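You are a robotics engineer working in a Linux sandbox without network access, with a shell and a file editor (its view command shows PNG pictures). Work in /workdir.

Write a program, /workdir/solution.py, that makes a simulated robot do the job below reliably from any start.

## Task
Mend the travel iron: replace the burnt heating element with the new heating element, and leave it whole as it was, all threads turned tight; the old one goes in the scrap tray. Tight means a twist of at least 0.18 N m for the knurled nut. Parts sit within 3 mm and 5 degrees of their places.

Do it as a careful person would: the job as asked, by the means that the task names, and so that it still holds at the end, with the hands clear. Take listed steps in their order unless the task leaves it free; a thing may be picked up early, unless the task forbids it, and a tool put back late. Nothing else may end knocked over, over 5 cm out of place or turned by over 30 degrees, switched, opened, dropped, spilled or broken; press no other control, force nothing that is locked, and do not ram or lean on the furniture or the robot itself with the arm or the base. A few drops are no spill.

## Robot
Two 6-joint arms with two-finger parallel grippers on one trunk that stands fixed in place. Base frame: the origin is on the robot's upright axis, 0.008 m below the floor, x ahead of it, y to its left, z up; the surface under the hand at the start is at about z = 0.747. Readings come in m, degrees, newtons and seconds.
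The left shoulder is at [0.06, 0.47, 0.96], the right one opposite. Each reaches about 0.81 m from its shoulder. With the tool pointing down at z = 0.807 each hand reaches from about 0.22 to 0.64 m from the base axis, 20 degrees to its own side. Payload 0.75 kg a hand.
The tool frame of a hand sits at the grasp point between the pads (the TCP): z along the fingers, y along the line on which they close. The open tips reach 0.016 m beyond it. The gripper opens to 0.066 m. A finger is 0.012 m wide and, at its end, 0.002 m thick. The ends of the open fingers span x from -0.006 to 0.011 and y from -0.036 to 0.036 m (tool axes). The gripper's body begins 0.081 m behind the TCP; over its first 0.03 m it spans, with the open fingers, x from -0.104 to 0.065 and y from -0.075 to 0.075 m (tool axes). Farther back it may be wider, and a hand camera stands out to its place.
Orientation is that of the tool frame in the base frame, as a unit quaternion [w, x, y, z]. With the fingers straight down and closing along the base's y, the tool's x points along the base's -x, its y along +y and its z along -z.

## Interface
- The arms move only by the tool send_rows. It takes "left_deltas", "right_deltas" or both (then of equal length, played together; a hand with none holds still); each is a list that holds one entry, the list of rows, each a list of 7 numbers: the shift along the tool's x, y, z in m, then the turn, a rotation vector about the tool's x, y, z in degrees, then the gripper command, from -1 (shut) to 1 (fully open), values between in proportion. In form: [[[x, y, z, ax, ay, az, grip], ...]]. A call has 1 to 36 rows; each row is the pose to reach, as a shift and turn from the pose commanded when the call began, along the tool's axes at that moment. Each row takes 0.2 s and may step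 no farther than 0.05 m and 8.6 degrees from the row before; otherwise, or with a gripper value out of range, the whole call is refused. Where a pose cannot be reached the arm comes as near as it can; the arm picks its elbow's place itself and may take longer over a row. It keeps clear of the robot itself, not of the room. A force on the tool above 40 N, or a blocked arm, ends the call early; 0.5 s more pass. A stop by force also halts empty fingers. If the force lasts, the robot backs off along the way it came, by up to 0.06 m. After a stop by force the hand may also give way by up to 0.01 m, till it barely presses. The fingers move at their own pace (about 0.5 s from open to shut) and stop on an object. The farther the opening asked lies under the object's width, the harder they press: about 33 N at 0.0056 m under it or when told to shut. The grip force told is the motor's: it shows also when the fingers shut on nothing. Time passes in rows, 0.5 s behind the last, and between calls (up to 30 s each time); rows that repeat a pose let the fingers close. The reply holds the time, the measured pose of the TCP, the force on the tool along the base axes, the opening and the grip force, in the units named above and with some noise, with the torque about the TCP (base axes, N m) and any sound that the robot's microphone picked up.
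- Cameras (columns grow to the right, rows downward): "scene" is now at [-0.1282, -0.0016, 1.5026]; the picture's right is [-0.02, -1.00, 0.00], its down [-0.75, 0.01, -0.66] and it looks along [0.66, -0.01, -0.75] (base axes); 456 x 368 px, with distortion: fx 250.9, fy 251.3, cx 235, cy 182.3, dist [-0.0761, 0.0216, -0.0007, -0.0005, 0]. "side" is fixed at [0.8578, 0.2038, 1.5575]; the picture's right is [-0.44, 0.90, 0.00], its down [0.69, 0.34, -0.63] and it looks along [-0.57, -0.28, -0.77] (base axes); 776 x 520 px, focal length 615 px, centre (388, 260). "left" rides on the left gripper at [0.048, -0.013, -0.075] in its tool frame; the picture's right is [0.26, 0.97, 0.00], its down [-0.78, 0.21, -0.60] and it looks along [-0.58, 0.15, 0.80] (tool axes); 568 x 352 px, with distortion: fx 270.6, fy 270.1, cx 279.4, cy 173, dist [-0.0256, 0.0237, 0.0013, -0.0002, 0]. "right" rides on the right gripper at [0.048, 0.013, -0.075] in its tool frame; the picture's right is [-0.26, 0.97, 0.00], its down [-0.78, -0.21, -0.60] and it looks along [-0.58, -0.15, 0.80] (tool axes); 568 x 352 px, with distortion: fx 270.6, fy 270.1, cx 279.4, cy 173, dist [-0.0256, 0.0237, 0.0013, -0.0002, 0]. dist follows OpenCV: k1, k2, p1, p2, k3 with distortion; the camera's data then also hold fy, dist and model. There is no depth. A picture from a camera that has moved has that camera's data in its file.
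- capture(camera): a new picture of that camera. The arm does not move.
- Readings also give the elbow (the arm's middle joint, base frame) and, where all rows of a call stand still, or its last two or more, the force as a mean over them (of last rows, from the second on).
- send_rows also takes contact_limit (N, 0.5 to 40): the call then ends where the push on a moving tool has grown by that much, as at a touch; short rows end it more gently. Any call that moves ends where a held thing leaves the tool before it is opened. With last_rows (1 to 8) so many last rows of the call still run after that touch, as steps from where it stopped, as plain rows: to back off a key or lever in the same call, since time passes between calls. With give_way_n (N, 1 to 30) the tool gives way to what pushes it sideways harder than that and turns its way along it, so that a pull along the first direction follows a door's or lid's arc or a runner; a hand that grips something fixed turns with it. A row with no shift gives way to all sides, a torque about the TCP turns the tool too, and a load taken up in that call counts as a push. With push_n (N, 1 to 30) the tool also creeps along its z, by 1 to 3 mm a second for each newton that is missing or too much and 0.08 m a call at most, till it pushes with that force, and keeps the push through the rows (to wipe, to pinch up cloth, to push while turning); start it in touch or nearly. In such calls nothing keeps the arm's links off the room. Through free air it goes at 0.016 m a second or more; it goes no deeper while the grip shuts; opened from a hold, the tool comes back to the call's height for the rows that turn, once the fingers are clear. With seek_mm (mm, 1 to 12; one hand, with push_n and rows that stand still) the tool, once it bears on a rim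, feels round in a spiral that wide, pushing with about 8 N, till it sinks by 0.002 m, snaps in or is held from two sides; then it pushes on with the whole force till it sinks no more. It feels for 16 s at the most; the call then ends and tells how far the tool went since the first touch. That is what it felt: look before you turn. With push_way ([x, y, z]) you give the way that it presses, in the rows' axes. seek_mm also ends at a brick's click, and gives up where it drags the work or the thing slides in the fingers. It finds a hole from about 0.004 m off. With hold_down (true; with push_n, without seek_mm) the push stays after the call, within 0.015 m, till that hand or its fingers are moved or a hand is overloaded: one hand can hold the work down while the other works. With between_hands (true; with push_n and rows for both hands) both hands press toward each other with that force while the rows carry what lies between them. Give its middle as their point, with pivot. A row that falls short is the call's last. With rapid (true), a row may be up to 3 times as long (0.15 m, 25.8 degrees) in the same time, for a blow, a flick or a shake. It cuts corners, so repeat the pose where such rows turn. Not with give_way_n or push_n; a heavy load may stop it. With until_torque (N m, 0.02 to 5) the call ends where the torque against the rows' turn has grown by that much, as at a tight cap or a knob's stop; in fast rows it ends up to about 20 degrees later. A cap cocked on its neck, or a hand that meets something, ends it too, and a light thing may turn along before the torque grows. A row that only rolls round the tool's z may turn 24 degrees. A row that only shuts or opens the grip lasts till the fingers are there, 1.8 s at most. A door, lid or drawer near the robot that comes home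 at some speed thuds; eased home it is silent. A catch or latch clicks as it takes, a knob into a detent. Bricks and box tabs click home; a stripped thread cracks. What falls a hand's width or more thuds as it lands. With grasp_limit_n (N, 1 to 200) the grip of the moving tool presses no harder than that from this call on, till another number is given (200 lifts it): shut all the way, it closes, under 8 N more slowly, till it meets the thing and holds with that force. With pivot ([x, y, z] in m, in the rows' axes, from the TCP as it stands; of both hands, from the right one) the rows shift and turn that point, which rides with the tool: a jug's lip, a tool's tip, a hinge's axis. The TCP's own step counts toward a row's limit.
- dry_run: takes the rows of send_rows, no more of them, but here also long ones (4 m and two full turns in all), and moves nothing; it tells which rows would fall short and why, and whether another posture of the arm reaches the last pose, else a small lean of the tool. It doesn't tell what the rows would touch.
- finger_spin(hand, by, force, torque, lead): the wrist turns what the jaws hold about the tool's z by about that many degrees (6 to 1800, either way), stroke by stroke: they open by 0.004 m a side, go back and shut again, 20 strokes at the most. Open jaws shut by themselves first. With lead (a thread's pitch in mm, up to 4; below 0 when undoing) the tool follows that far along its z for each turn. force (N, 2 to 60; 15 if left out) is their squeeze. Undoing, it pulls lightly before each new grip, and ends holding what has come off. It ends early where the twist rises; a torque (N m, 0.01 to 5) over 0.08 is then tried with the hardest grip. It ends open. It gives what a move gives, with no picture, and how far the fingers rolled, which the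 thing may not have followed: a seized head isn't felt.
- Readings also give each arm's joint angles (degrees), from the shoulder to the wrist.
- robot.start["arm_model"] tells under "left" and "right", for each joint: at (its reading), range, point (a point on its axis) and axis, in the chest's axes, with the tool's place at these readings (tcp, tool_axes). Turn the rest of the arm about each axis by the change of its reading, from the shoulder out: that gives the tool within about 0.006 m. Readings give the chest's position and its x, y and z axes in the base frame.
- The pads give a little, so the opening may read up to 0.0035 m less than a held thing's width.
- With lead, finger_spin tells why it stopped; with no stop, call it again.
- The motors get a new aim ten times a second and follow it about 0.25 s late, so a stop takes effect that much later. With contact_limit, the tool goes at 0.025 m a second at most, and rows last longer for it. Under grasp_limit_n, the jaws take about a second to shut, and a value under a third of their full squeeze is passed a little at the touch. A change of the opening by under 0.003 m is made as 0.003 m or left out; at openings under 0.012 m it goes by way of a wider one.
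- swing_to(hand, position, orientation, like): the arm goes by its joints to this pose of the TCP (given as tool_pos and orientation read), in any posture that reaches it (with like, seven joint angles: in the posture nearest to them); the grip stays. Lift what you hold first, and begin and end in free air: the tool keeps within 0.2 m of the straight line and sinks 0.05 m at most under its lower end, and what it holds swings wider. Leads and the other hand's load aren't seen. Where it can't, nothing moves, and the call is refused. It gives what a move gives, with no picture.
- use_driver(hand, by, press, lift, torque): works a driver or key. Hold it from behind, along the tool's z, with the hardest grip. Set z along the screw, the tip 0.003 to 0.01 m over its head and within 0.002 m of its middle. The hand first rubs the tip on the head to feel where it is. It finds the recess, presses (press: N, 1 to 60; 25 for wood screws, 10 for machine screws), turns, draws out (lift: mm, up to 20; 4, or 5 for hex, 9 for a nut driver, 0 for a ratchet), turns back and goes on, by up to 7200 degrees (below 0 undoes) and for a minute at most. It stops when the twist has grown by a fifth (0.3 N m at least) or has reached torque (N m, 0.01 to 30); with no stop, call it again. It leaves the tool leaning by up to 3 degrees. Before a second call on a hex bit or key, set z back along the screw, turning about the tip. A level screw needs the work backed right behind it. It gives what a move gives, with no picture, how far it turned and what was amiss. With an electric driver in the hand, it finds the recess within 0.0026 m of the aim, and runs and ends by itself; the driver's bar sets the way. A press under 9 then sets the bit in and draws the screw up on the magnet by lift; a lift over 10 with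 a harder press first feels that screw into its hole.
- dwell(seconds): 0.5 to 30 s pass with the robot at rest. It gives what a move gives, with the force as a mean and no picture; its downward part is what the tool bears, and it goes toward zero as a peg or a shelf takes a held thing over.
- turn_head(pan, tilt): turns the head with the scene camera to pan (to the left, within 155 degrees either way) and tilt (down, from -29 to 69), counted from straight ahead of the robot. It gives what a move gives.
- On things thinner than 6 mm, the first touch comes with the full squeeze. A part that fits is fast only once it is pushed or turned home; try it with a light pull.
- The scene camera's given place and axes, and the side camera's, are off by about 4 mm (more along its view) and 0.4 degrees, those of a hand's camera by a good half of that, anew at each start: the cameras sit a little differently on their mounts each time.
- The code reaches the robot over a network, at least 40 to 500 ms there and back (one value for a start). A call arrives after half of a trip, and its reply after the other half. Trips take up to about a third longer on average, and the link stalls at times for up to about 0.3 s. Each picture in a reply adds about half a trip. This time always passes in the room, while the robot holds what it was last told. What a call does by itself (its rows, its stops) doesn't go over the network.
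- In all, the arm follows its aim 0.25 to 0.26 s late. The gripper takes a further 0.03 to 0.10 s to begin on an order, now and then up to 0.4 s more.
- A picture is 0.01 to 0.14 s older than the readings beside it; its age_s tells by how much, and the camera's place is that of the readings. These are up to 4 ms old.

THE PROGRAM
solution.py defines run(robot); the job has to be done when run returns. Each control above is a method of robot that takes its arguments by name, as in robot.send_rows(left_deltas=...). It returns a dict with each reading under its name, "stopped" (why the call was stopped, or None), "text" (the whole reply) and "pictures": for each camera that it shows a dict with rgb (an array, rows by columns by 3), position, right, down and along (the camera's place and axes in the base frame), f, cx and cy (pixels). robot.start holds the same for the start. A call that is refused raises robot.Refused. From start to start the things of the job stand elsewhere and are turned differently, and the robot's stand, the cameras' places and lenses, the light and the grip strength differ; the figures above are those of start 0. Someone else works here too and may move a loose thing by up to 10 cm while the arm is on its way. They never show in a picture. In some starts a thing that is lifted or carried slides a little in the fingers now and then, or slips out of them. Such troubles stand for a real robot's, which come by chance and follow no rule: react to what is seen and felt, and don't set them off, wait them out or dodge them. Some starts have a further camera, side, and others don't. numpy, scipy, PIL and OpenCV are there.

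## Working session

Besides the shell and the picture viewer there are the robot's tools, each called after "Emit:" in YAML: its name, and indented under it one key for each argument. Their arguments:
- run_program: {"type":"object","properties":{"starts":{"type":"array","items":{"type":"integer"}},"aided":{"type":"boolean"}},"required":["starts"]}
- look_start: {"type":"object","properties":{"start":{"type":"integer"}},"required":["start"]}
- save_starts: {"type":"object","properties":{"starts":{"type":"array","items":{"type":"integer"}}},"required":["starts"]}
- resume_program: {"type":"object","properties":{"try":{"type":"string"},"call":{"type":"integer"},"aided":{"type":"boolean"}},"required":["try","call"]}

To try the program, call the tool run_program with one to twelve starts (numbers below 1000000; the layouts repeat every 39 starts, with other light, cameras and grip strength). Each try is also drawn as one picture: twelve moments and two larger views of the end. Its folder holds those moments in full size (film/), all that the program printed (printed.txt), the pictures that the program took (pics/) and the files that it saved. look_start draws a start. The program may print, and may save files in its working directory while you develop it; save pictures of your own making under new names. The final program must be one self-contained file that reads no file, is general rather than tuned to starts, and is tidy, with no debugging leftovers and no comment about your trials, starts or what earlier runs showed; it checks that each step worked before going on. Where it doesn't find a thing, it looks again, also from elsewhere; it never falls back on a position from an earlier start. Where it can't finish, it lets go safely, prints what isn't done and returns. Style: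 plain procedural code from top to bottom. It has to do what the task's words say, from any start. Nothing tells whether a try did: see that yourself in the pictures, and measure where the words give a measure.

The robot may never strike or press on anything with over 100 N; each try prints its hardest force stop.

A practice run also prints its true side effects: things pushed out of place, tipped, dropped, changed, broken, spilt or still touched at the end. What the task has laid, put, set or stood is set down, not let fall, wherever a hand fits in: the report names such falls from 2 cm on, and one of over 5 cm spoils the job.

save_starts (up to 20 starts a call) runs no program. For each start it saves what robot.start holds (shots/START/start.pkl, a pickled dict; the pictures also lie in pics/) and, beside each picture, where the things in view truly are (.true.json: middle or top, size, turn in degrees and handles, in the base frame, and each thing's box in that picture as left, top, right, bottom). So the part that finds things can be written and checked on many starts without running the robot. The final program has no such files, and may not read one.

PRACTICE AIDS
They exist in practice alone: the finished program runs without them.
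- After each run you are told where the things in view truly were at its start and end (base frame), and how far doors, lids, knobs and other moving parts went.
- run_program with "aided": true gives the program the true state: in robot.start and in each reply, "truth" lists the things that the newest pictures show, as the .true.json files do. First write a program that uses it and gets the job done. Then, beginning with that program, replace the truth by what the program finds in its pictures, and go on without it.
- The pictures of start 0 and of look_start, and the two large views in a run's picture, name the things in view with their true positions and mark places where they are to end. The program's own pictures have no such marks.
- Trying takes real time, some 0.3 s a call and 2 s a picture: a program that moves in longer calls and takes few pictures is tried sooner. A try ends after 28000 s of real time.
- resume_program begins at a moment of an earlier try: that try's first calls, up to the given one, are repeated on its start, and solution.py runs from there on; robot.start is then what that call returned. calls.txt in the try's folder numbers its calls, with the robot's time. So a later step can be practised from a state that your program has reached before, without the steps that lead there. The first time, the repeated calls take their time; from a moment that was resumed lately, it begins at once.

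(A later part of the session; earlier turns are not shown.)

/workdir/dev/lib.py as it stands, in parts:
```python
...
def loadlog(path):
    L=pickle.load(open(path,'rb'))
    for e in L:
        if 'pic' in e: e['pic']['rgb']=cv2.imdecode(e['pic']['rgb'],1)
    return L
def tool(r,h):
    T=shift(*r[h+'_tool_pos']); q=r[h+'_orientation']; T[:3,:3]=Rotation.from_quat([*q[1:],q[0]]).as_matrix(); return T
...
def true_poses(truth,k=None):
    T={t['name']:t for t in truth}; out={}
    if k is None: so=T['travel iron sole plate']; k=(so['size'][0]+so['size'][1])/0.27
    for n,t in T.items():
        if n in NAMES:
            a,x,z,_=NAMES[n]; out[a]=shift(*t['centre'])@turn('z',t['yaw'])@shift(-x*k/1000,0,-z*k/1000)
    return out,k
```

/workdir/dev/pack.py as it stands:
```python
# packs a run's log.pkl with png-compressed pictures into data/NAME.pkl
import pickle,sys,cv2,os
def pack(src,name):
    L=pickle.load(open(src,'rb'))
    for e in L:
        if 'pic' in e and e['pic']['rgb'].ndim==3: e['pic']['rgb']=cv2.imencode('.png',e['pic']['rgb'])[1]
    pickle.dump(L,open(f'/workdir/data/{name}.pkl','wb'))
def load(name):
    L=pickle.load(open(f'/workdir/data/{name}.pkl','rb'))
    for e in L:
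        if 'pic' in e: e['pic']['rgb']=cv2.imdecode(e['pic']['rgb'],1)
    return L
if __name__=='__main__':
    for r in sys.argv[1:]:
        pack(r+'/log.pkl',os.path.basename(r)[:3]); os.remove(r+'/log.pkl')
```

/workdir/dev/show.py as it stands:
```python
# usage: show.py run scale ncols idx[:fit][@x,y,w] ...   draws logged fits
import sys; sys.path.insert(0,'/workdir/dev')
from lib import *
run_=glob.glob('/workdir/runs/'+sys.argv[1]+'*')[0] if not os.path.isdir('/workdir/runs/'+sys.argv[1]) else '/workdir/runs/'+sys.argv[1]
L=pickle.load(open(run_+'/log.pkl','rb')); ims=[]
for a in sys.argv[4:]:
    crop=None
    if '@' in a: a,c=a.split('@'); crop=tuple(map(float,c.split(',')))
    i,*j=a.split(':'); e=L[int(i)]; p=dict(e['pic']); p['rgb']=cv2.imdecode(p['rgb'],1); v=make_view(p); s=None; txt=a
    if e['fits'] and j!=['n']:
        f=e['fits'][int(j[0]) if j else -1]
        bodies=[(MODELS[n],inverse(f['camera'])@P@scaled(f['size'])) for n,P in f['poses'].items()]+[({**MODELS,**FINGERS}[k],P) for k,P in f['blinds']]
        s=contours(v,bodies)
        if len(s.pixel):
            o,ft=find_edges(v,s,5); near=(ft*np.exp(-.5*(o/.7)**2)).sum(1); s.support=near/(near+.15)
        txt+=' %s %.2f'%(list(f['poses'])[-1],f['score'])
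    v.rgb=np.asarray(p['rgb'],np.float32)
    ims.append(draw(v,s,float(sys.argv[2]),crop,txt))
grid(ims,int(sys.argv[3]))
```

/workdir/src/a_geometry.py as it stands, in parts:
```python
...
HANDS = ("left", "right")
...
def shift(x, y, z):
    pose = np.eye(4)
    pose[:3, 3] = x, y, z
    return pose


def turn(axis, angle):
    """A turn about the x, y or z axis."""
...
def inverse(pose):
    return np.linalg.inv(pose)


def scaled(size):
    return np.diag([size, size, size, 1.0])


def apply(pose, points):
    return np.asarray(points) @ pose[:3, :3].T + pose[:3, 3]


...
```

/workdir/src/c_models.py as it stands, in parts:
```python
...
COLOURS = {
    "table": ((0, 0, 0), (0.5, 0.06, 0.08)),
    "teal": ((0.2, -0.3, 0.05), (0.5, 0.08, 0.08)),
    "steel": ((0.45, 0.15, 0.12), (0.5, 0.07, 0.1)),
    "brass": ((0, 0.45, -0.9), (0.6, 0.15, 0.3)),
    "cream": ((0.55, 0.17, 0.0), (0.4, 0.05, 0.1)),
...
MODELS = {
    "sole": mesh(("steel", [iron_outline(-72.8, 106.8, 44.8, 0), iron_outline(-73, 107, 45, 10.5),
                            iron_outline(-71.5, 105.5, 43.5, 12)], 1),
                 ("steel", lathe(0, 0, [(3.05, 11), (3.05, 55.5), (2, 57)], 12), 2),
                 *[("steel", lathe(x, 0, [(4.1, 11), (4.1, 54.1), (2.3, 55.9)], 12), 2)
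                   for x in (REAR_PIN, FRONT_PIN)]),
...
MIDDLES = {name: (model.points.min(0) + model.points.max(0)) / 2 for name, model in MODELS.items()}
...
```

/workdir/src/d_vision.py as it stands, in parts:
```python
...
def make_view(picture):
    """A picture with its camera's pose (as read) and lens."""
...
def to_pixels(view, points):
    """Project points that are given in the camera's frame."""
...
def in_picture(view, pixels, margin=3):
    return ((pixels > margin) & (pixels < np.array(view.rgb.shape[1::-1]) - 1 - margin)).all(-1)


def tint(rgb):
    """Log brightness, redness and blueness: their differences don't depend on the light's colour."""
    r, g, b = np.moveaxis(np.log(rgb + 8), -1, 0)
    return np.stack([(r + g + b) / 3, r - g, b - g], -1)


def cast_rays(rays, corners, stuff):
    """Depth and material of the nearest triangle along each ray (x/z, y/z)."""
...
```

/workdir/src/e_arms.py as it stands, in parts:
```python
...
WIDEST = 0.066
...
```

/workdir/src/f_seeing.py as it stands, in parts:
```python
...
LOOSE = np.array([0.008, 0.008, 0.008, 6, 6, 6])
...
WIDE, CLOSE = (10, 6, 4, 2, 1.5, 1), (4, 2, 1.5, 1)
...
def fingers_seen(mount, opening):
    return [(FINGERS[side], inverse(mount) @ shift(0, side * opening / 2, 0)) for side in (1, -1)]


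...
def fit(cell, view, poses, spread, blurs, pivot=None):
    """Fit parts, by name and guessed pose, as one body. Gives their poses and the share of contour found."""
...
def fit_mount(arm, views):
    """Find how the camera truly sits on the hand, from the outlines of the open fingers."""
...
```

Emit:
run_program:
  starts: [17,0]
  aided: true

```text
start 17: the program ran to its end; ended at 455 s after 189 calls; force stops 0; side effects: none; picture: runs/020_start17/film.png
truly, at the start (base frame, m): travel iron sole plate middle [0.331, 0.058, 0.773], turned -77.0 degrees; new heating element middle [0.376, -0.245, 0.764], turned -40.0 degrees; travel iron hood middle [0.331, 0.058, 0.773], turned -77.0 degrees; knurled nut middle [0.327, 0.075, 0.795], turned 12.0 degrees; travel iron handle middle [0.328, 0.071, 0.819], turned -77.0 degrees; scrap top [0.336, 0.315, 0.75], turned -81.0 degrees; scrap tray middle [0.336, 0.315, 0.751], turned -81.0 degrees; spares tray middle [0.345, -0.219, 0.751], turned -94.0 degrees
truly, at the end (base frame, m): travel iron sole plate middle [0.327, 0.06, 0.773], turned -76.0 degrees; new heating element middle [0.376, -0.245, 0.764], turned -40.0 degrees; travel iron hood middle [0.346, 0.485, 0.761], turned -160.0 degrees; knurled nut middle [0.42, 0.349, 0.751], turned -23.0 degrees; travel iron handle middle [0.435, 0.215, 0.777], turned 80.0 degrees; burnt heating element middle [0.331, 0.314, 0.757], turned -81.0 degrees; scrap top [0.336, 0.315, 0.75], turned -81.0 degrees; small orange t-shirt middle [0.559, 0.652, 0.779], its own corners (two of the hem, then the upper outer ends) [[0.476, 0.639, 0.751], [0.544, 0.655, 0.75], [0.601, 0.546, 0.749], [0.504, 0.727, 0.749]], the middle of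 its top edge [0.635, 0.623, 0.753], 20% lying open; scrap tray middle [0.336, 0.315, 0.751], turned -81.0 degrees; ironing tub middle [0.643, 0.637, 0.782], turned -92.0 degrees

start 0: the program crashed; ended at 156 s after 56 calls; force stops 2, the hardest at 40 N; side effects: none; picture: runs/020_start0/film.png
truly, at the start (base frame, m): travel iron sole plate middle [0.387, -0.016, 0.775], turned -101.0 degrees; new heating element middle [0.364, -0.343, 0.768], turned -93.0 degrees; travel iron hood middle [0.387, -0.016, 0.775], turned -101.0 degrees; knurled nut middle [0.39, 0.0, 0.795], turned -8.0 degrees; travel iron handle middle [0.389, -0.004, 0.819], turned -101.0 degrees; scrap top [0.525, 0.181, 0.754], turned -100.0 degrees; spares tray middle [0.395, -0.367, 0.755], turned -103.0 degrees; scrap tray middle [0.525, 0.181, 0.754], turned -100.0 degrees
truly, at the end (base frame, m): travel iron sole plate middle [0.387, -0.016, 0.775], turned -101.0 degrees; new heating element middle [0.364, -0.343, 0.768], turned -93.0 degrees; travel iron hood middle [0.387, -0.016, 0.775], turned -101.0 degrees; knurled nut middle [0.39, 0.0, 0.795], turned -8.0 degrees; travel iron handle middle [0.319, 0.046, 0.759], turned -114.0 degrees; scrap top [0.525, 0.181, 0.754], turned -100.0 degrees; scrap tray middle [0.525, 0.181, 0.754], turned -100.0 degrees
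 last):
  File "solution.py", line 1123, in run
    step(cell, name)
    ~~~~^^^^^^^^^^^^
  File "solution.py", line 1203, in f
    try: return o(cell,name)
                ~^^^^^^^^^^^
  File "solution.py", line 1013, in take_off
    arm = pull_handle(cell) if name == "handle" else undo_nut(cell)
          ~~~~~~~~~~~^^^^^^
  File "solution.py", line 1193, in f
    return o(*a,**k)
  File "solution.py", line 969, in pull_handle
    go_home(cell, helper)
    ~~~~~~~^^^^^^^^^^^^^^
  File "solution.py", line 726, in go_home
    travel(cell, arm, home)
    ~~~~~~^^^^^^^^^^^^^^^^^
  File "solution.py", line 718, in travel
    return glide(arm, *ends, pose, pace=0.02 if arm.held else 0.027)
  File "solution.py", line 497, in glide
    play(arm, aims + aims[-1:])
    ~~~~^^^^^^^^^^^^^^^^^^^^^^^
  File "solution.py", line 464, in play
    raise Trouble(stopped)
<run_path>.Trouble: stopped in row 16 (left hand): the force on the tool passed its limit at 40 N (the readings are from after the stop) (hand on the other arm); the commanded pose is now the measured one

During handling of the above exception, another exception occurred:

Traceback (most recent call last):
  File "solution.py", line 1218, in run
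    try: o(_Robot(robot))
         ~^^^^^^^^^^^^^^^
  File "solution.py", line 1126, in run
    recover(cell, name)
    ~~~~~~~^^^^^^^^^^^^
  File "solution.py", line 1193, in f
    return o(*a,**k)
  File "solution.py", line 1115, in recover
    search(cell, name)
    ~~~~~~^^^^^^^^^^^^
  File "solution.py", line 1193, in f
    return o(*a,**k)
  File "solution.py", line 1145, in search
    for arm in cell.arms: go_home(cell,arm)
                          ~~~~~~~^^^^^^^^^^
  File "solution.py", line 726, in go_home
    travel(cell, arm, home)
    ~~~~~~^^^^^^^^^^^^^^^^^
  File "solution.py", line 718, in travel
    return glide(arm, *ends, pose, pace=0.02 if arm.held else 0.027)
  File "solution.py", line 497, in glide
    play(arm, aims + aims[-1:])
    ~~~~^^^^^^^^^^^^^^^^^^^^^^^
  File "solution.py", line 464, in play
    raise Trouble(stopped)
<run_path>.Trouble: stopped in row 15 (left hand): the force on the tool passed its limit at 40 N (the readings are from after the stop) (hand on the other arm); the commanded pose is now the measured one
```

```bash
cd /workdir && cat > dev/tr.sh <<'E'
#!/bin/bash
# tr.sh run from to [all]
awk -v a=$2 -v b=$3 '$1>=a && $1<=b' /workdir/runs/$1/trace.txt | if [ -z "$4" ]; then grep -v '^[0-9]*    \. .*[0-9]  $'; else cat; fi | sed 's/burnt element/bur/g; s/new element/new/g; s/  */ /g; s/ron sole plate/sole/; s/send_ //' | cut -c1-170
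E
chmod +x dev/tr.sh; dev/tr.sh 020_start17 28 400 | grep -v "true sole\|home_in"; dev/tr.sh 020_start0 30 60 all
```

```text
29 fit 10 sole+bur+hood+nut+handle 0.62 [ 0.8 -5.6 -1.7 -0.7 -0.3 -0.5] tilt1.4
29 calib size 1.0084 table 0.7442 [-0.5 0.1 -0.6 1.1 -0.3 2. ] [-0.8 0.2 -0.6 1.2 0.2 0.3]
29 STEP 1 take_off handle
29 pull_handle 
29 take_hold left handle 
31 fit 11 sole+bur+hood+nut+handle 0.72 [ 0.1 1.5 0.1 0. -0. 0.1] tilt0.0
51 . r t142 [334.3 -8.6 790.2] q5 -49.9 F [-0.7, -1.5, 20.9] Mz 0.11 op12.3 0.5 HEARD pop
58 lift left handle
60 fit 12 handle 0.79 [-1.4 0.3 3.9 4.3 1. 1.8] tilt4.9
60 park left
60 set_down left 
63 fit 13 handle 0.75 [-0.8 1. -2.8 3.1 -0.5 -0.9] tilt3.2
68 fit 14 handle 0.83 [ 0.6 -3.6 3.8 -0.1 -1.3 -0.3] tilt1.3
68 fit 14 handle 0.74 [ 0.3 -0.1 0.2 -0. -0. -0.4] tilt0.0
68 fit 14 handle 0.74 [-0.2 3.5 0.2 -0. -0. -0.1] tilt0.0
68 STEP 2 take_off nut
68 undo_nut 
72 fit 15 sole+bur+hood+nut 0.62 [-0.8 -1.7 -0.2 -0. -0. 0.6] tilt0.0
75 fit 16 sole+bur+hood+nut 0.67 [ 0.7 -0.5 0.2 -0. 0. -0.1] tilt0.0
81 true knurled nut [0.326, 0.075, 0.796] -39.0 0 [0.79, 0.803]
85 fit 17 sole+bur+hood+nut 0.68 [-0.1 0.1 0.2 -0. 0. 0.1] tilt0.1
91 true knurled nut [0.326, 0.075, 0.797] -100.0 0 [0.79, 0.804]
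95 fit 18 sole+bur+hood+nut 0.68 [-0.7 0.4 0.1 -0. 0. 0.1] tilt0.1
100 true knurled nut [0.325, 0.075, 0.798] -150.0 0 [0.791, 0.804]
104 fit 19 sole+bur+hood+nut 0.69 [-0.2 -0.5 0.1 -0. -0. 0.1] tilt0.1
108 true knurled nut [0.325, 0.075, 0.799] 166.0 0 [0.792, 0.805]
112 fit 20 sole+bur+hood+nut 0.68 [ 0.2 -0.1 -0. -0. -0. 0. ] tilt0.1
118 true knurled nut [0.325, 0.074, 0.8] 120.0 0 [0.793, 0.806]
119 try [-2.3 2.9 0.7 1. 0.6 0.1]
124 fit 21 sole+bur+hood+nut 0.68 [-1.2 0.2 -0. -0. -0. 0.6] tilt0.1
132 true knurled nut [0.324, 0.073, 0.8] 74.0 0 [0.794, 0.807]
133 try [-0.4 0. 6. 0.2 0.1 0.1]
133 lift left nut
135 fit 22 nut 0.60 [-0.2 0.8 -0.1 0.7 0.1 0. ] tilt0.7
135 park left
135 set_down left 
138 fit 23 nut 0.65 [ 0. 0. -0.5 0. 0.5 0. ] tilt0.3
143 fit 24 nut 0.66 [ 0.7 -0.7 -1.7 -0.5 -0.7 -0.2] tilt0.8
143 fit 24 nut 0.66 [ 0.1 -0.9 -0. -0. -0. 0.1] tilt0.0
143 STEP 3 take_off hood
143 take_hold left hood 
145 fit 25 sole+bur+hood 0.77 [-0.8 1.2 -0.2 0. 0. -0.2] tilt0.1
149 lift left hood
151 fit 26 hood 0.77 [ 0.2 -0.9 -0.2 0.4 0.1 0.2] tilt0.7
151 park left
151 set_down left 
154 fit 27 hood 0.65 [-0.4 -0.2 -2.3 -1. 2.8 0.1] tilt3.1
159 fit 28 hood 0.77 [ 1.5 -0.1 -0.1 -0.1 -0.3 0.1] tilt0.3
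159 fit 28 hood 0.76 [ 1.6 -0.1 -0. -0. -0. 0.1] tilt0.0
159 STEP 4 scrap bur
159 take_hold left bur 
162 fit 29 sole+bur 0.59 [-0.3 1.9 -0.1 0. 0. -0. ] tilt0.1
173 lift left bur
175 fit 30 bur 0.58 [ 0.1 -0. 0.4 0.4 0.1 0.1] tilt0.7
175 set_down left 
177 fit 31 bur 0.26 [ 1. -3.9 -1.2 0.8 0.1 1.7] tilt0.7
177 TROUBLE the bur has slid in the fingers
177 recover bur
179 search bur
181 found {'name': 'burnt heating element', 'centre': [0.331, 0.314, 0.757], 'size': [0.14, 0.059, 0.014], 'yaw': -81.0, 'tilt': 0, 'foot_top_z': [0.75, 0.764]}
181 STEP 4 scrap bur
181 take_hold left bur 
183 fit 33 bur 0.35 [ 3.1 3.3 -14.2 -6.6 1.7 -0.1] tilt6.9
183 TROUBLE the bur is not where it was
183 recover bur
183 search bur
185 found {'name': 'burnt heating element', 'centre': [0.331, 0.314, 0.757], 'size': [0.14, 0.059, 0.014], 'yaw': -81.0, 'tilt': 0, 'foot_top_z': [0.75, 0.764]}
185 STEP 4 scrap bur
185 take_hold left bur 
187 fit 35 bur 0.36 [ 3.3 3.6 -13.2 -6.1 3.8 -0.1] tilt7.2
187 TROUBLE the bur is not where it was
187 recover bur
187 search bur
189 found {'name': 'burnt heating element', 'centre': [0.331, 0.314, 0.757], 'size': [0.14, 0.059, 0.014], 'yaw': -81.0, 'tilt': 0, 'foot_top_z': [0.75, 0.764]}
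189 END wall 411 cpu 7 pics 37
30 . l t92 [283.8 -8.8 961.4] q5 55.0 F [3.0, -5.3, -2.0] Mz -0.02 op66.0 0.1 
31 fit 10 sole+bur+hood+nut+handle 0.64 [13.1 2.7 -0.7 1. -0.2 0. ] tilt2.2
31 calib size 0.9588 table 0.7457 [-0.6 0.1 -0.5 1.8 1.5 -1.5] [-0.1 0.3 -0.5 -0.4 1.9 -2.8]
31 STEP 1 take_off handle
31 pull_handle 
31 take_hold right handle 
32 . l t99 [ 299.3 533.2 1022.3] q5 9.3 F [-3.6, -1.5, -4.8] Mz 0.0 op66.0 0.0 
33 . l t101 [ 300.9 583.6 1028.2] q5 2.0 F [-4.9, -2.2, -2.7] Mz -0.01 op66.0 0.0 
34 . r t107 [388.6 -1.1 893.9] q5 -21.8 F [-10.0, -13.5, -1.8] Mz 0.0 op66.0 0.0 
35 fit 11 sole+bur+hood+nut+handle 0.62 [ 0. -1.1 -0. 0. 0. 0. ] tilt0.0
36 . r t109 [389.1 -1.1 870.1] q5 -21.7 F [0.4, 1.4, 3.3] Mz -0.02 op42.0 0.1 
37 . r t111 [389. -1. 858.3] q5 -21.7 F [1.8, 1.8, 3.2] Mz 0.0 op42.0 0.0 
38 . r t112 [387. 0. 857.4] q5 -21.6 F [0.9, 1.0, 3.5] Mz 0.05 op42.0 0.0 
39 . r t114 [387.1 -1.6 856.4] q5 -21.3 F [2.9, 2.7, 2.4] Mz -0.02 op42.0 0.1 
39 home_in miss [0.5 0.6 1.3 0.2 0.1 0.3] trim [-0.7 -0.6 -0.3 -0.1 0.1 -0.1] q [ 55. 50.6 48.7 0.2 79.1 -21.2]
40 . r t116 [386.2 -2.7 837.5] q5 -21.4 F [-2.1, -4.4, 2.4] Mz 0.0 op42.0 0.1 
41 . r t117 [386.8 -2.9 837.5] q5 -21.4 F [-4.5, -5.9, 2.1] Mz 0.01 op19.5 32.9 
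42 . l t124 [303.5 144.9 923.9] q5 35.5 F [-2.7, 5.8, 1.8] Mz 0.18 op12.2 0.0 
43 . l t129 [298. -69.8 839.3] q5 23.3 F [0.1, -1.3, 2.8] Mz 0.31 op12.2 0.1 
44 . l t132 [353.5 -87.1 792.4] q5 20.5 F [-4.0, 9.9, 9.0] Mz 0.27 op11.5 0.0 
45 . l t134 [354. -87.7 791.6] q5 20.6 F [-3.5, 8.6, 17.1] Mz 0.0 op10.3 0.1 
46 . r t135 [386.9 -3.2 837.5] q5 -21.5 F [-9.3, -14.1, -8.2] Mz 0.07 op19.5 33.1 
47 . l t136 [353.9 -88. 791.4] q5 20.6 F [-2.8, 9.5, 20.1] Mz -0.19 op10.0 0.0 
48 . r t138 [387.4 -3.3 840.9] q5 -21.4 F [-6.5, -9.9, -3.5] Mz 0.04 op19.5 33.4 HEARD pop
49 . r t140 [387. -3.1 861.2] q5 -21.3 F [4.4, 9.0, -4.7] Mz 0.04 op19.6 33.4 
50 . l t141 [351.6 -83.3 794.3] q5 19.1 F [2.8, -6.5, -6.9] Mz -0.26 op12.2 0.0 
51 . l t143 [298.1 -69.9 836.7] q5 22.0 F [1.3, -11.0, -6.3] Mz -0.25 op12.2 0.2 
52 . l t147 [262. 3.9 896.2] q5 21.2 F [-1.2, 5.4, 3.1] Mz 0.24 op65.8 0.1 STOP stopped in row 16 (left hand): the force on the tool passed its limit at 40 N (the reading
52 TROUBLE stopped in row 16 (left hand): the force on the tool passed its limit at 40 N (the readings are from after the stop) (hand on the other arm); the commanded pos
52 recover handle
53 . r t148 [358.9 24.6 873.3] q5 -11.0 F [7.0, 10.5, 1.9] Mz 0.02 op39.6 0.0 
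54 . r t151 [329.8 52.7 936.7] q5 -0.4 F [-6.6, -12.1, -2.7] Mz -0.04 op39.6 0.0 
54 search handle
55 . swing l t152 [262.3 4.6 895.2] q5 21.2 F [0.6, 4.1, -2.6] Mz -0.23 op65.8 0.0 
56 . l t156 [237.4 90.1 915. ] q5 20.3 F [-1.8, 6.8, 1.1] Mz 0.13 op65.8 0.0 STOP stopped in row 15 (left hand): the force on the tool passed its limit at 40 N (the readi
56 END wall 145 cpu 4 pics 12
```

View /workdir/runs/020_start0/film.png

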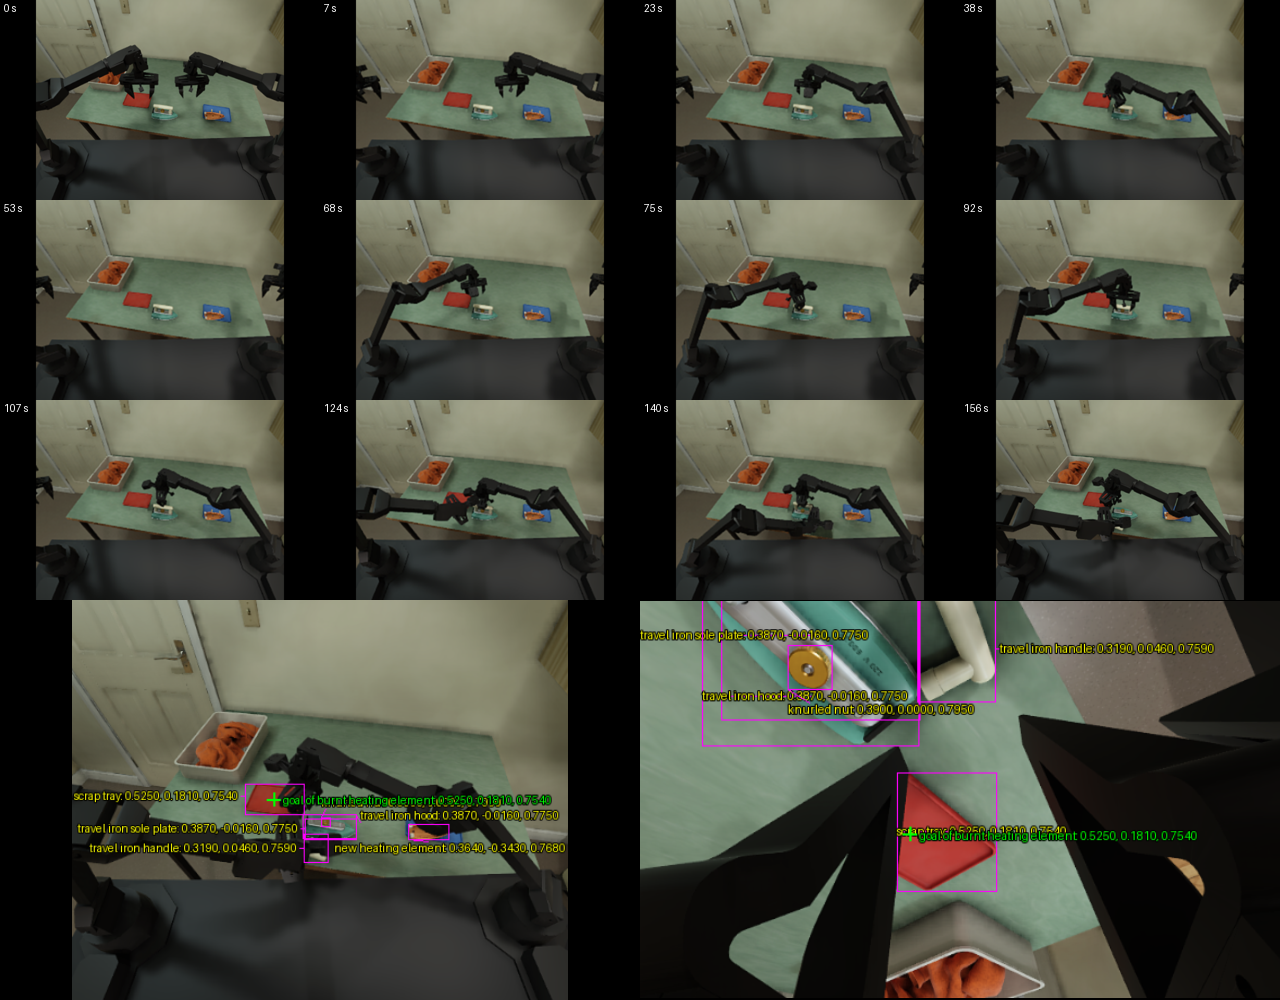

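```bash
cd /workdir && python3 dev/show.py 020_start17 0.9 2 12 26 27 30 31 33
```

```text
(no output)
```

View /tmp/z.png

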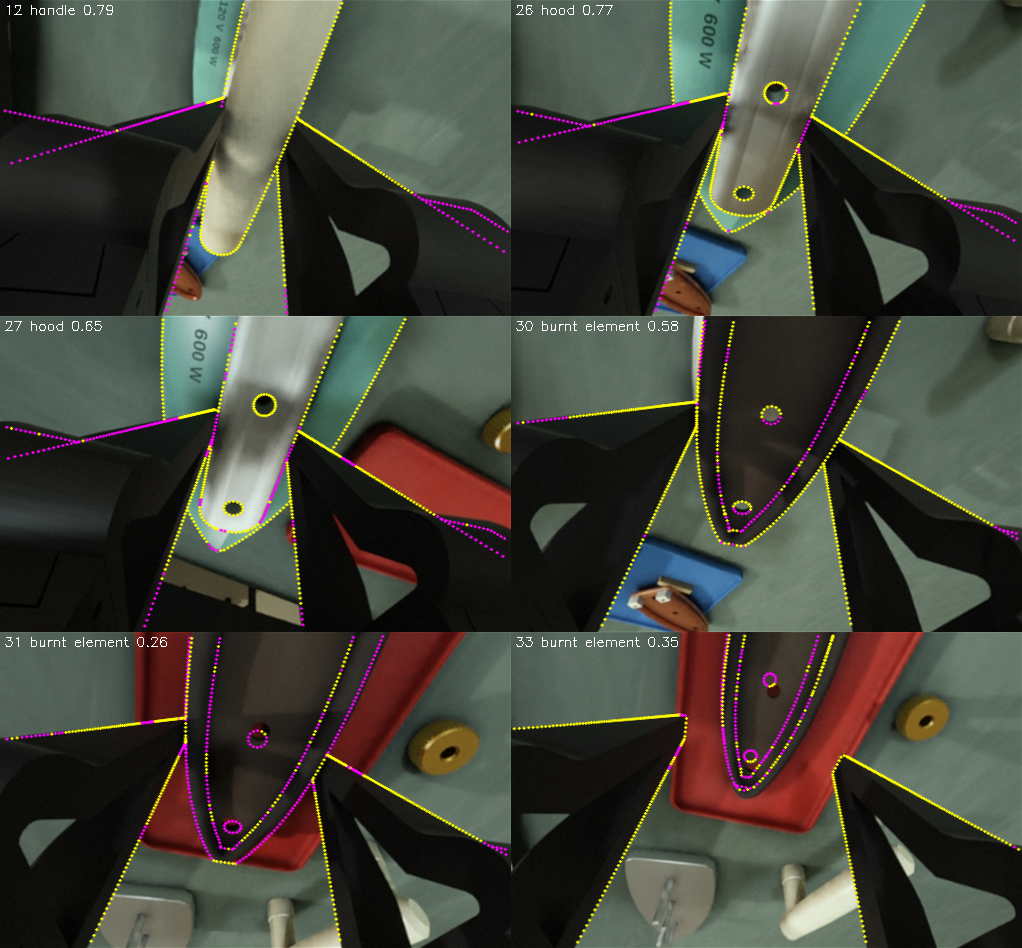

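```bash
cd /workdir && cat dev/fit1.py | head -40; python3 - <<'E'
import pickle
L=pickle.load(open('/workdir/runs/017_start1/log.pkl','rb'))
print(len(L)); print([(e.get('cam'),e.get('tag')) for e in L]); print(L[1].keys())
E
ls data shots | tr '\n' ' '
```

```text
exec(open('/workdir/dev/lib.py').read())
MT=pickle.load(open('data/mounts.pkl','rb')); B=blinds()
P=dict(P0)
if os.path.exists('data/P.json'): P.update(json.load(open('data/P.json')))
else: P.update(rear=-43,front=52,p1=66)
M=build(P)
E=[e for n in('006','008','011','013') for e in load(n) if 'pic' in e and e['cam']!='side']
items=[]
def add(e,start):
    h=e['cam']; v=make_view(e['pic']); TP,k=true_poses(e['truth']); o=e['r'][h+'_opening']/2; mount=MT[start,h]
    main={'new':'new','hood held':'hood','burnt held':'burnt','nut held':'nut'}.get(e['tag'],'sole')
    names=[n for n,T in TP.items() if length(T[:3,3]-TP[main][:3,3])<.01]
    if main=='sole' and 'hood' in names and 'burnt' in names: names.remove('burnt')
    cam=tool(e['r'],h)@mount
    if start==17 and h=='left': cam=cam@to_pose([-.006,0.001,0,1,2.5,-3])
    C=inverse(cam)@TP[main]; fb=[(m,inverse(mount)@shift(0,s*o,0)) for m,s in zip(B,(1,-1))]
    def arr(M,x):
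        T=C@shift(0,0,.03)@to_pose(x[:6]*[.005,.005,.005,3,3,3])@shift(0,0,-.03)@scaled(k); D=to_pose([x[6]*.0004,x[7]*.0004,0,0,0,x[8]*.4])
        return [(M[n],T@D if n in('hood','burnt') else T@shift(0,0,x[9]*.0005) if n=='nut' else T) for n in names]+fb
    x,I,f=align([v],lambda x:[arr(M,x)],np.zeros(10),[8,5,3,2])
    items.append(Record(view=v,x=x,arr=arr,skip=len(names),tag=e['tag']))
for i,e in enumerate(E):
    if e['tag'].startswith('joint') and i%12: continue
    add(e,17)
sig=lambda k:0.3 if 'power' in k else .04 if 'waist' in k else 6 if 'belly' in k else 3 if k[0]=='h' and k[1] in '123' else 1.5
P=bundle(items,P,sig,build,[3,3,2,2,1.5,1.5,1,1,.8])
json.dump(P,open('data/P.json','w'))
print([(i,round(np.average(it.s.support,weights=it.s.weight+1e-9),2).item()) for i,it in enumerate(items)])
def zoom(it):
    p=it.s.pixel[it.s.weight>0]; a,b=p.min(0),p.max(0); return draw(it.view,it.s,1,(*(a+b)/2,max(b[0]-a[0],(b[1]-a[1])*1.6)*1.08),it.tag)
grid([zoom(items[i]) for i in map(int,sys.argv[1:])],3)
15
[('scene', 'survey'), ('left', 'travel iron sole plate'), ('left', 'travel iron sole plate'), ('left', 'travel iron sole plate'), ('left', 'travel iron sole plate'), ('left', 'travel iron sole plate'), ('left', 'travel iron sole plate'), ('left', 'travel iron sole plate'), ('right', 'travel iron sole plate'), ('right', 'travel iron sole plate'), ('right', 'travel iron sole plate'), ('right', 'travel iron sole plate'), ('right', 'new heating element'), ('right', 'new heating element'), ('right', 'new heating element')]
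dict_keys(['tag', 'cam', 'pic', 'truth', 'r'])
data: 005.pkl 006.pkl 007.pkl 008.pkl 011.pkl 013.pkl F.json F2.json P.json mounts.pkl  shots: 0 1 10 1000 1001 1002 1003 11 12 13 14 15 16 17 18 19 2 20 21 22 23 24 25 26 27 28 29 3 30 31 32 33 34 35 36 37 38 39 4 40 41 42 43 44 45 46 5 50000 50001 50002 50003 56 6 7 78 8 9 95 999999 
```

```bash
cd /workdir && cat > dev/mkviews.py <<'E'
from lib import *
out=[]
for d in sorted(glob.glob('/workdir/runs/017_start*')):
    s=int(d.split('start')[1]); L=loadlog(d+'/log.pkl'); arms={}
    _,k=true_poses(L[0]['truth']); cell=Record(size=k,poses={})
    for h in HANDS:
        E=[e for e in L if e['cam']==h]
        if not E: continue
        a=Record(stated_mount=inverse(tool(E[0]['r'],h))@make_view(E[0]['pic']).pose); fit_mount(a,[make_view(e['pic']) for e in E[:5]]); arms[h]=a
    sc=[]
    for i,e in enumerate(L):
        if e['cam']=='scene': continue
        a=arms[e['cam']]; v=make_view(e['pic']); v.pose=tool(e['r'],e['cam'])@a.mount; v.blinds=fingers_seen(a.mount,WIDEST)
        P,_=true_poses(e['truth'],k)
        if 'sole' in e['tag']: G=[{n:P['sole'] for n in('sole','hood','nut','handle')}]
        else:
            m=shift(*MIDDLES['new element']*k); t=[t['tilt'] for t in e['truth'] if 'new' in t['name']][0]
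            G=[{'new element':P['new element']@m@turn('z',az)@turn('x',t)@turn('z',-az)@inverse(m)} for az in (range(0,360,45) if t>3 else [0])]
        poses,share=max((fit(cell,v,g,LOOSE,WIDE) for g in G),key=lambda r:r[1]); sc.append(round(share,2).item())
        out.append(dict(start=s,run=d,i=i,cam=e['cam'],k=k,poses={n:inverse(v.pose)@p for n,p in poses.items()},mount=a.mount,opening=WIDEST,share=share))
    print(s,sc)
pickle.dump(out,open('/workdir/data/views.pkl','wb'))
E
cat > dev/colours.py <<'E'
from lib import *
V=pickle.load(open('/workdir/data/views.pkl','rb')); names=list(COLOURS); R={}; cur=None
def masks(v,bodies):
    H,W=v.rgb.shape[:2]; px=np.mgrid[0:W:4,0:H:4].T.reshape(-1,2)
    rays=cv2.undistortPoints(px.astype(float).reshape(-1,1,2)+.5,v.lens,v.dist)[:,0]
    corners=np.vstack([apply(P,m.points)[m.faces] for m,P in bodies]); stuff=np.concatenate([m.stuff for m,_ in bodies]); ok=(corners[...,2]>.003).all(1)
    return np.concatenate([cast_rays(r,corners[ok],stuff[ok])[1] for r in np.array_split(rays,8)]).reshape(len(range(0,H,4)),-1)
for e in V:
    if cur!=e['run']: L=loadlog(e['run']+'/log.pkl'); cur=e['run']
    v=make_view(L[e['i']]['pic']); m=masks(v,[(MODELS[n],P@scaled(e['k'])) for n,P in e['poses'].items()]+fingers_seen(e['mount'],e['opening'])); t=tint(v.rgb)[::4,::4]
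    for j,n in enumerate(names):
        k=cv2.erode((m==j).astype(np.uint8),np.ones((3,3)))>0
        if n=='table':
            if 'sole' not in e['poses']: continue
            k&=cv2.dilate((m==1).astype(np.uint8),np.ones((15,15)))>0
        R.setdefault((e['start'],e['cam']),{}).setdefault(n,[]).append(t[k])
    for tr in L[e['i']]['truth']:
        if 'tray' in tr['name']:
            g=np.mgrid[-.06:.061:.01,-.03:.031:.01,0:1].reshape(3,-1).T; c=apply(inverse(v.pose)@shift(*tr['centre'])@turn('z',tr['yaw']),g); p=to_pixels(v,c); p=(p[in_picture(v,p)&(c[:,2]>.05)]/4).astype(int); p=p[m[p[:,1],p[:,0]]==0]
            x=t[p[:,1],p[:,0]]; x=x[x[:,1]>.5] if 'scrap' in tr['name'] else x[x[:,2]>.2]
            R[e['start'],e['cam']].setdefault(tr['name'][:3],[]).append(x)
np.set_printoptions(precision=2); A={}
for key,d in R.items():
    d={n:np.vstack(x) for n,x in d.items()}
    if 'table' not in d: continue
    tb=np.median(d['table'],0); print(key[0],key[1][0],tb,*[n[:3]+str(np.median(d[n],0)[1:]-tb[1:]) for n in('teal','steel','cream','brass','copper') if len(d.get(n,[]))>10])
    for n,x in d.items(): A.setdefault(n,[]).append(x-tb)
for n,x in A.items():
    x=np.vstack(x)
    if len(x): q=np.percentile(x,[16,50,84],0); print(n,len(x),q[1],(q[2]-q[0])/2)
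E
cd dev && python3 mkviews.py && python3 colours.py
```

```text
0 [0.62, 0.63, 0.67, 0.63, 0.62, 0.64, 0.64, 0.69, 0.64, 0.64, 0.57, 0.63, 0.66, 0.62]
1 [0.68, 0.66, 0.74, 0.69, 0.63, 0.64, 0.64, 0.62, 0.62, 0.75, 0.62, 0.68, 0.63, 0.61]
14 [0.63, 0.64, 0.65, 0.71, 0.65, 0.74, 0.76, 0.61, 0.7, 0.63, 0.62, 0.69, 0.69, 0.65]
18 [0.61, 0.62, 0.64, 0.61, 0.68, 0.65, 0.67, 0.76, 0.71, 0.68, 0.63, 0.6, 0.67, 0.63]
19 [0.59, 0.66, 0.63, 0.6, 0.72, 0.61, 0.65, 0.72, 0.65, 0.62, 0.63, 0.57, 0.67, 0.61]
33 [0.59, 0.6, 0.62, 0.65, 0.61, 0.59, 0.71, 0.66, 0.61, 0.66, 0.59, 0.66, 0.61, 0.65]
5 [0.72, 0.59, 0.64, 0.65, 0.67, 0.56, 0.64, 0.64, 0.65, 0.62, 0.58, 0.7, 0.64, 0.69]
6 [0.71, 0.62, 0.62, 0.64, 0.55, 0.62, 0.62, 0.68, 0.69, 0.65, 0.68, 0.56, 0.59, 0.68]
7 [0.6, 0.68, 0.67, 0.63, 0.64, 0.63, 0.59, 0.68, 0.68, 0.59, 0.69, 0.61, 0.67, 0.68]
9 [0.68, 0.66, 0.61, 0.71, 0.65, 0.68, 0.74, 0.65, 0.62, 0.7, 0.63, 0.69, 0.69, 0.69]
0 l [ 4.8  -0.15 -0.19] tea[-0.27  0.07] ste[0.21 0.07] cre[0.19 0.03] bra[ 0.46 -0.73]
0 r [ 4.84 -0.17 -0.15] tea[-0.3   0.07] ste[0.2  0.08] cre[0.19 0.05] bra[ 0.5  -0.83] cop[ 0.55 -0.18]
1 l [ 4.66 -0.14 -0.12] tea[-0.26  0.07] ste[0.18 0.04] cre[ 0.18 -0.04] bra[ 0.54 -1.  ]
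1 r [ 4.68 -0.14 -0.11] tea[-0.2   0.07] ste[0.13 0.09] cre[ 0.16 -0.03] bra[ 0.44 -0.98] cop[ 0.48 -0.2 ]
14 l [ 4.73 -0.17 -0.21] tea[-0.28  0.08] ste[0.18 0.04] cre[0.19 0.02] bra[ 0.48 -0.91]
14 r [ 4.8  -0.25 -0.16] tea[-0.26  0.07] ste[0.17 0.08] cre[0.19 0.04] cop[ 0.57 -0.25]
18 l [ 4.54 -0.05 -0.13] tea[-0.32  0.04] ste[ 0.17 -0.06] cre[ 0.15 -0.07] bra[ 0.37 -1.7 ]
18 r [ 4.6  -0.07 -0.08] tea[-0.29  0.01] ste[0.14 0.01] cre[ 0.15 -0.05] bra[ 0.38 -1.33] cop[ 0.54 -0.3 ]
19 l [ 4.64 -0.11 -0.24] tea[-0.27  0.03] ste[0.15 0.01] cre[ 0.12 -0.03] bra[ 0.31 -0.85]
19 r [ 4.72 -0.09 -0.23] tea[-0.3   0.01] ste[0.17 0.01] cre[ 0.14 -0.03] cop[ 0.45 -0.21]
33 l [ 4.61 -0.05 -0.21] tea[-0.31  0.07] ste[0.16 0.06] cre[0.12 0.03] bra[ 0.35 -0.92]
33 r [ 4.63 -0.07 -0.2 ] tea[-0.28 -0.01] ste[0.09 0.13] cre[0.11 0.  ] bra[ 0.31 -0.77] cop[ 0.51 -0.3 ]
5 l [ 4.6  -0.18 -0.04] tea[-0.36 -0.  ] ste[0.11 0.09] cre[ 0.16 -0.07] bra[ 0.34 -1.11]
5 r [ 4.82 -0.17 -0.13] tea[-0.27  0.  ] ste[0.09 0.08] cre[ 0.12 -0.04] cop[ 0.63 -0.29]
6 l [ 4.36 -0.05 -0.02] tea[-0.33  0.01] ste[0.14 0.03] cre[ 0.14 -0.05] bra[ 0.4  -1.14]
6 r [ 4.45 -0.08 -0.08] tea[-0.35  0.02] ste[0.14 0.  ] cre[ 0.13 -0.07] bra[ 0.39 -1.38] cop[ 0.52 -0.37]
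7 l [ 4.48 -0.15 -0.12] tea[-0.25  0.04] ste[0.21 0.06] cre[0.19 0.01] bra[ 0.5  -0.98]
7 r [ 4.35 -0.1  -0.27] tea[-0.25  0.02] ste[0.1  0.17] cre[0.17 0.03] bra[ 0.35 -0.65] cop[ 0.49 -0.14]
9 l [ 4.75 -0.21 -0.11] tea[-0.3   0.04] ste[0.15 0.07] cre[ 0.16 -0.  ] bra[ 0.38 -1.19]
9 r [ 4.9  -0.22 -0.09] tea[-0.28  0.02] ste[0.13 0.07] cre[0.15 0.02] bra[ 0.39 -1.01] cop[ 0.55 -0.29]
table 68596 [0. 0. 0.] [0.24 0.02 0.02]
teal 26994 [ 0.11 -0.29  0.04] [0.32 0.08 0.05]
steel 2791 [0.19 0.15 0.06] [0.31 0.04 0.06]
brass 629 [-0.44  0.4  -0.99] [0.36 0.11 0.27]
cream 26649 [ 0.42  0.16 -0.02] [0.29 0.03 0.07]
copper 6411 [ 0.19  0.53 -0.26] [0.47 0.18 0.15]
black 536241 [-1.59  0.14  0.04] [0.43 0.08 0.07]
scr 4133 [-0.2   1.09 -0.04] [0.18 0.11 0.16]
spa 2870 [ 0.01 -0.3   0.53] [0.24 0.07 0.06]
```

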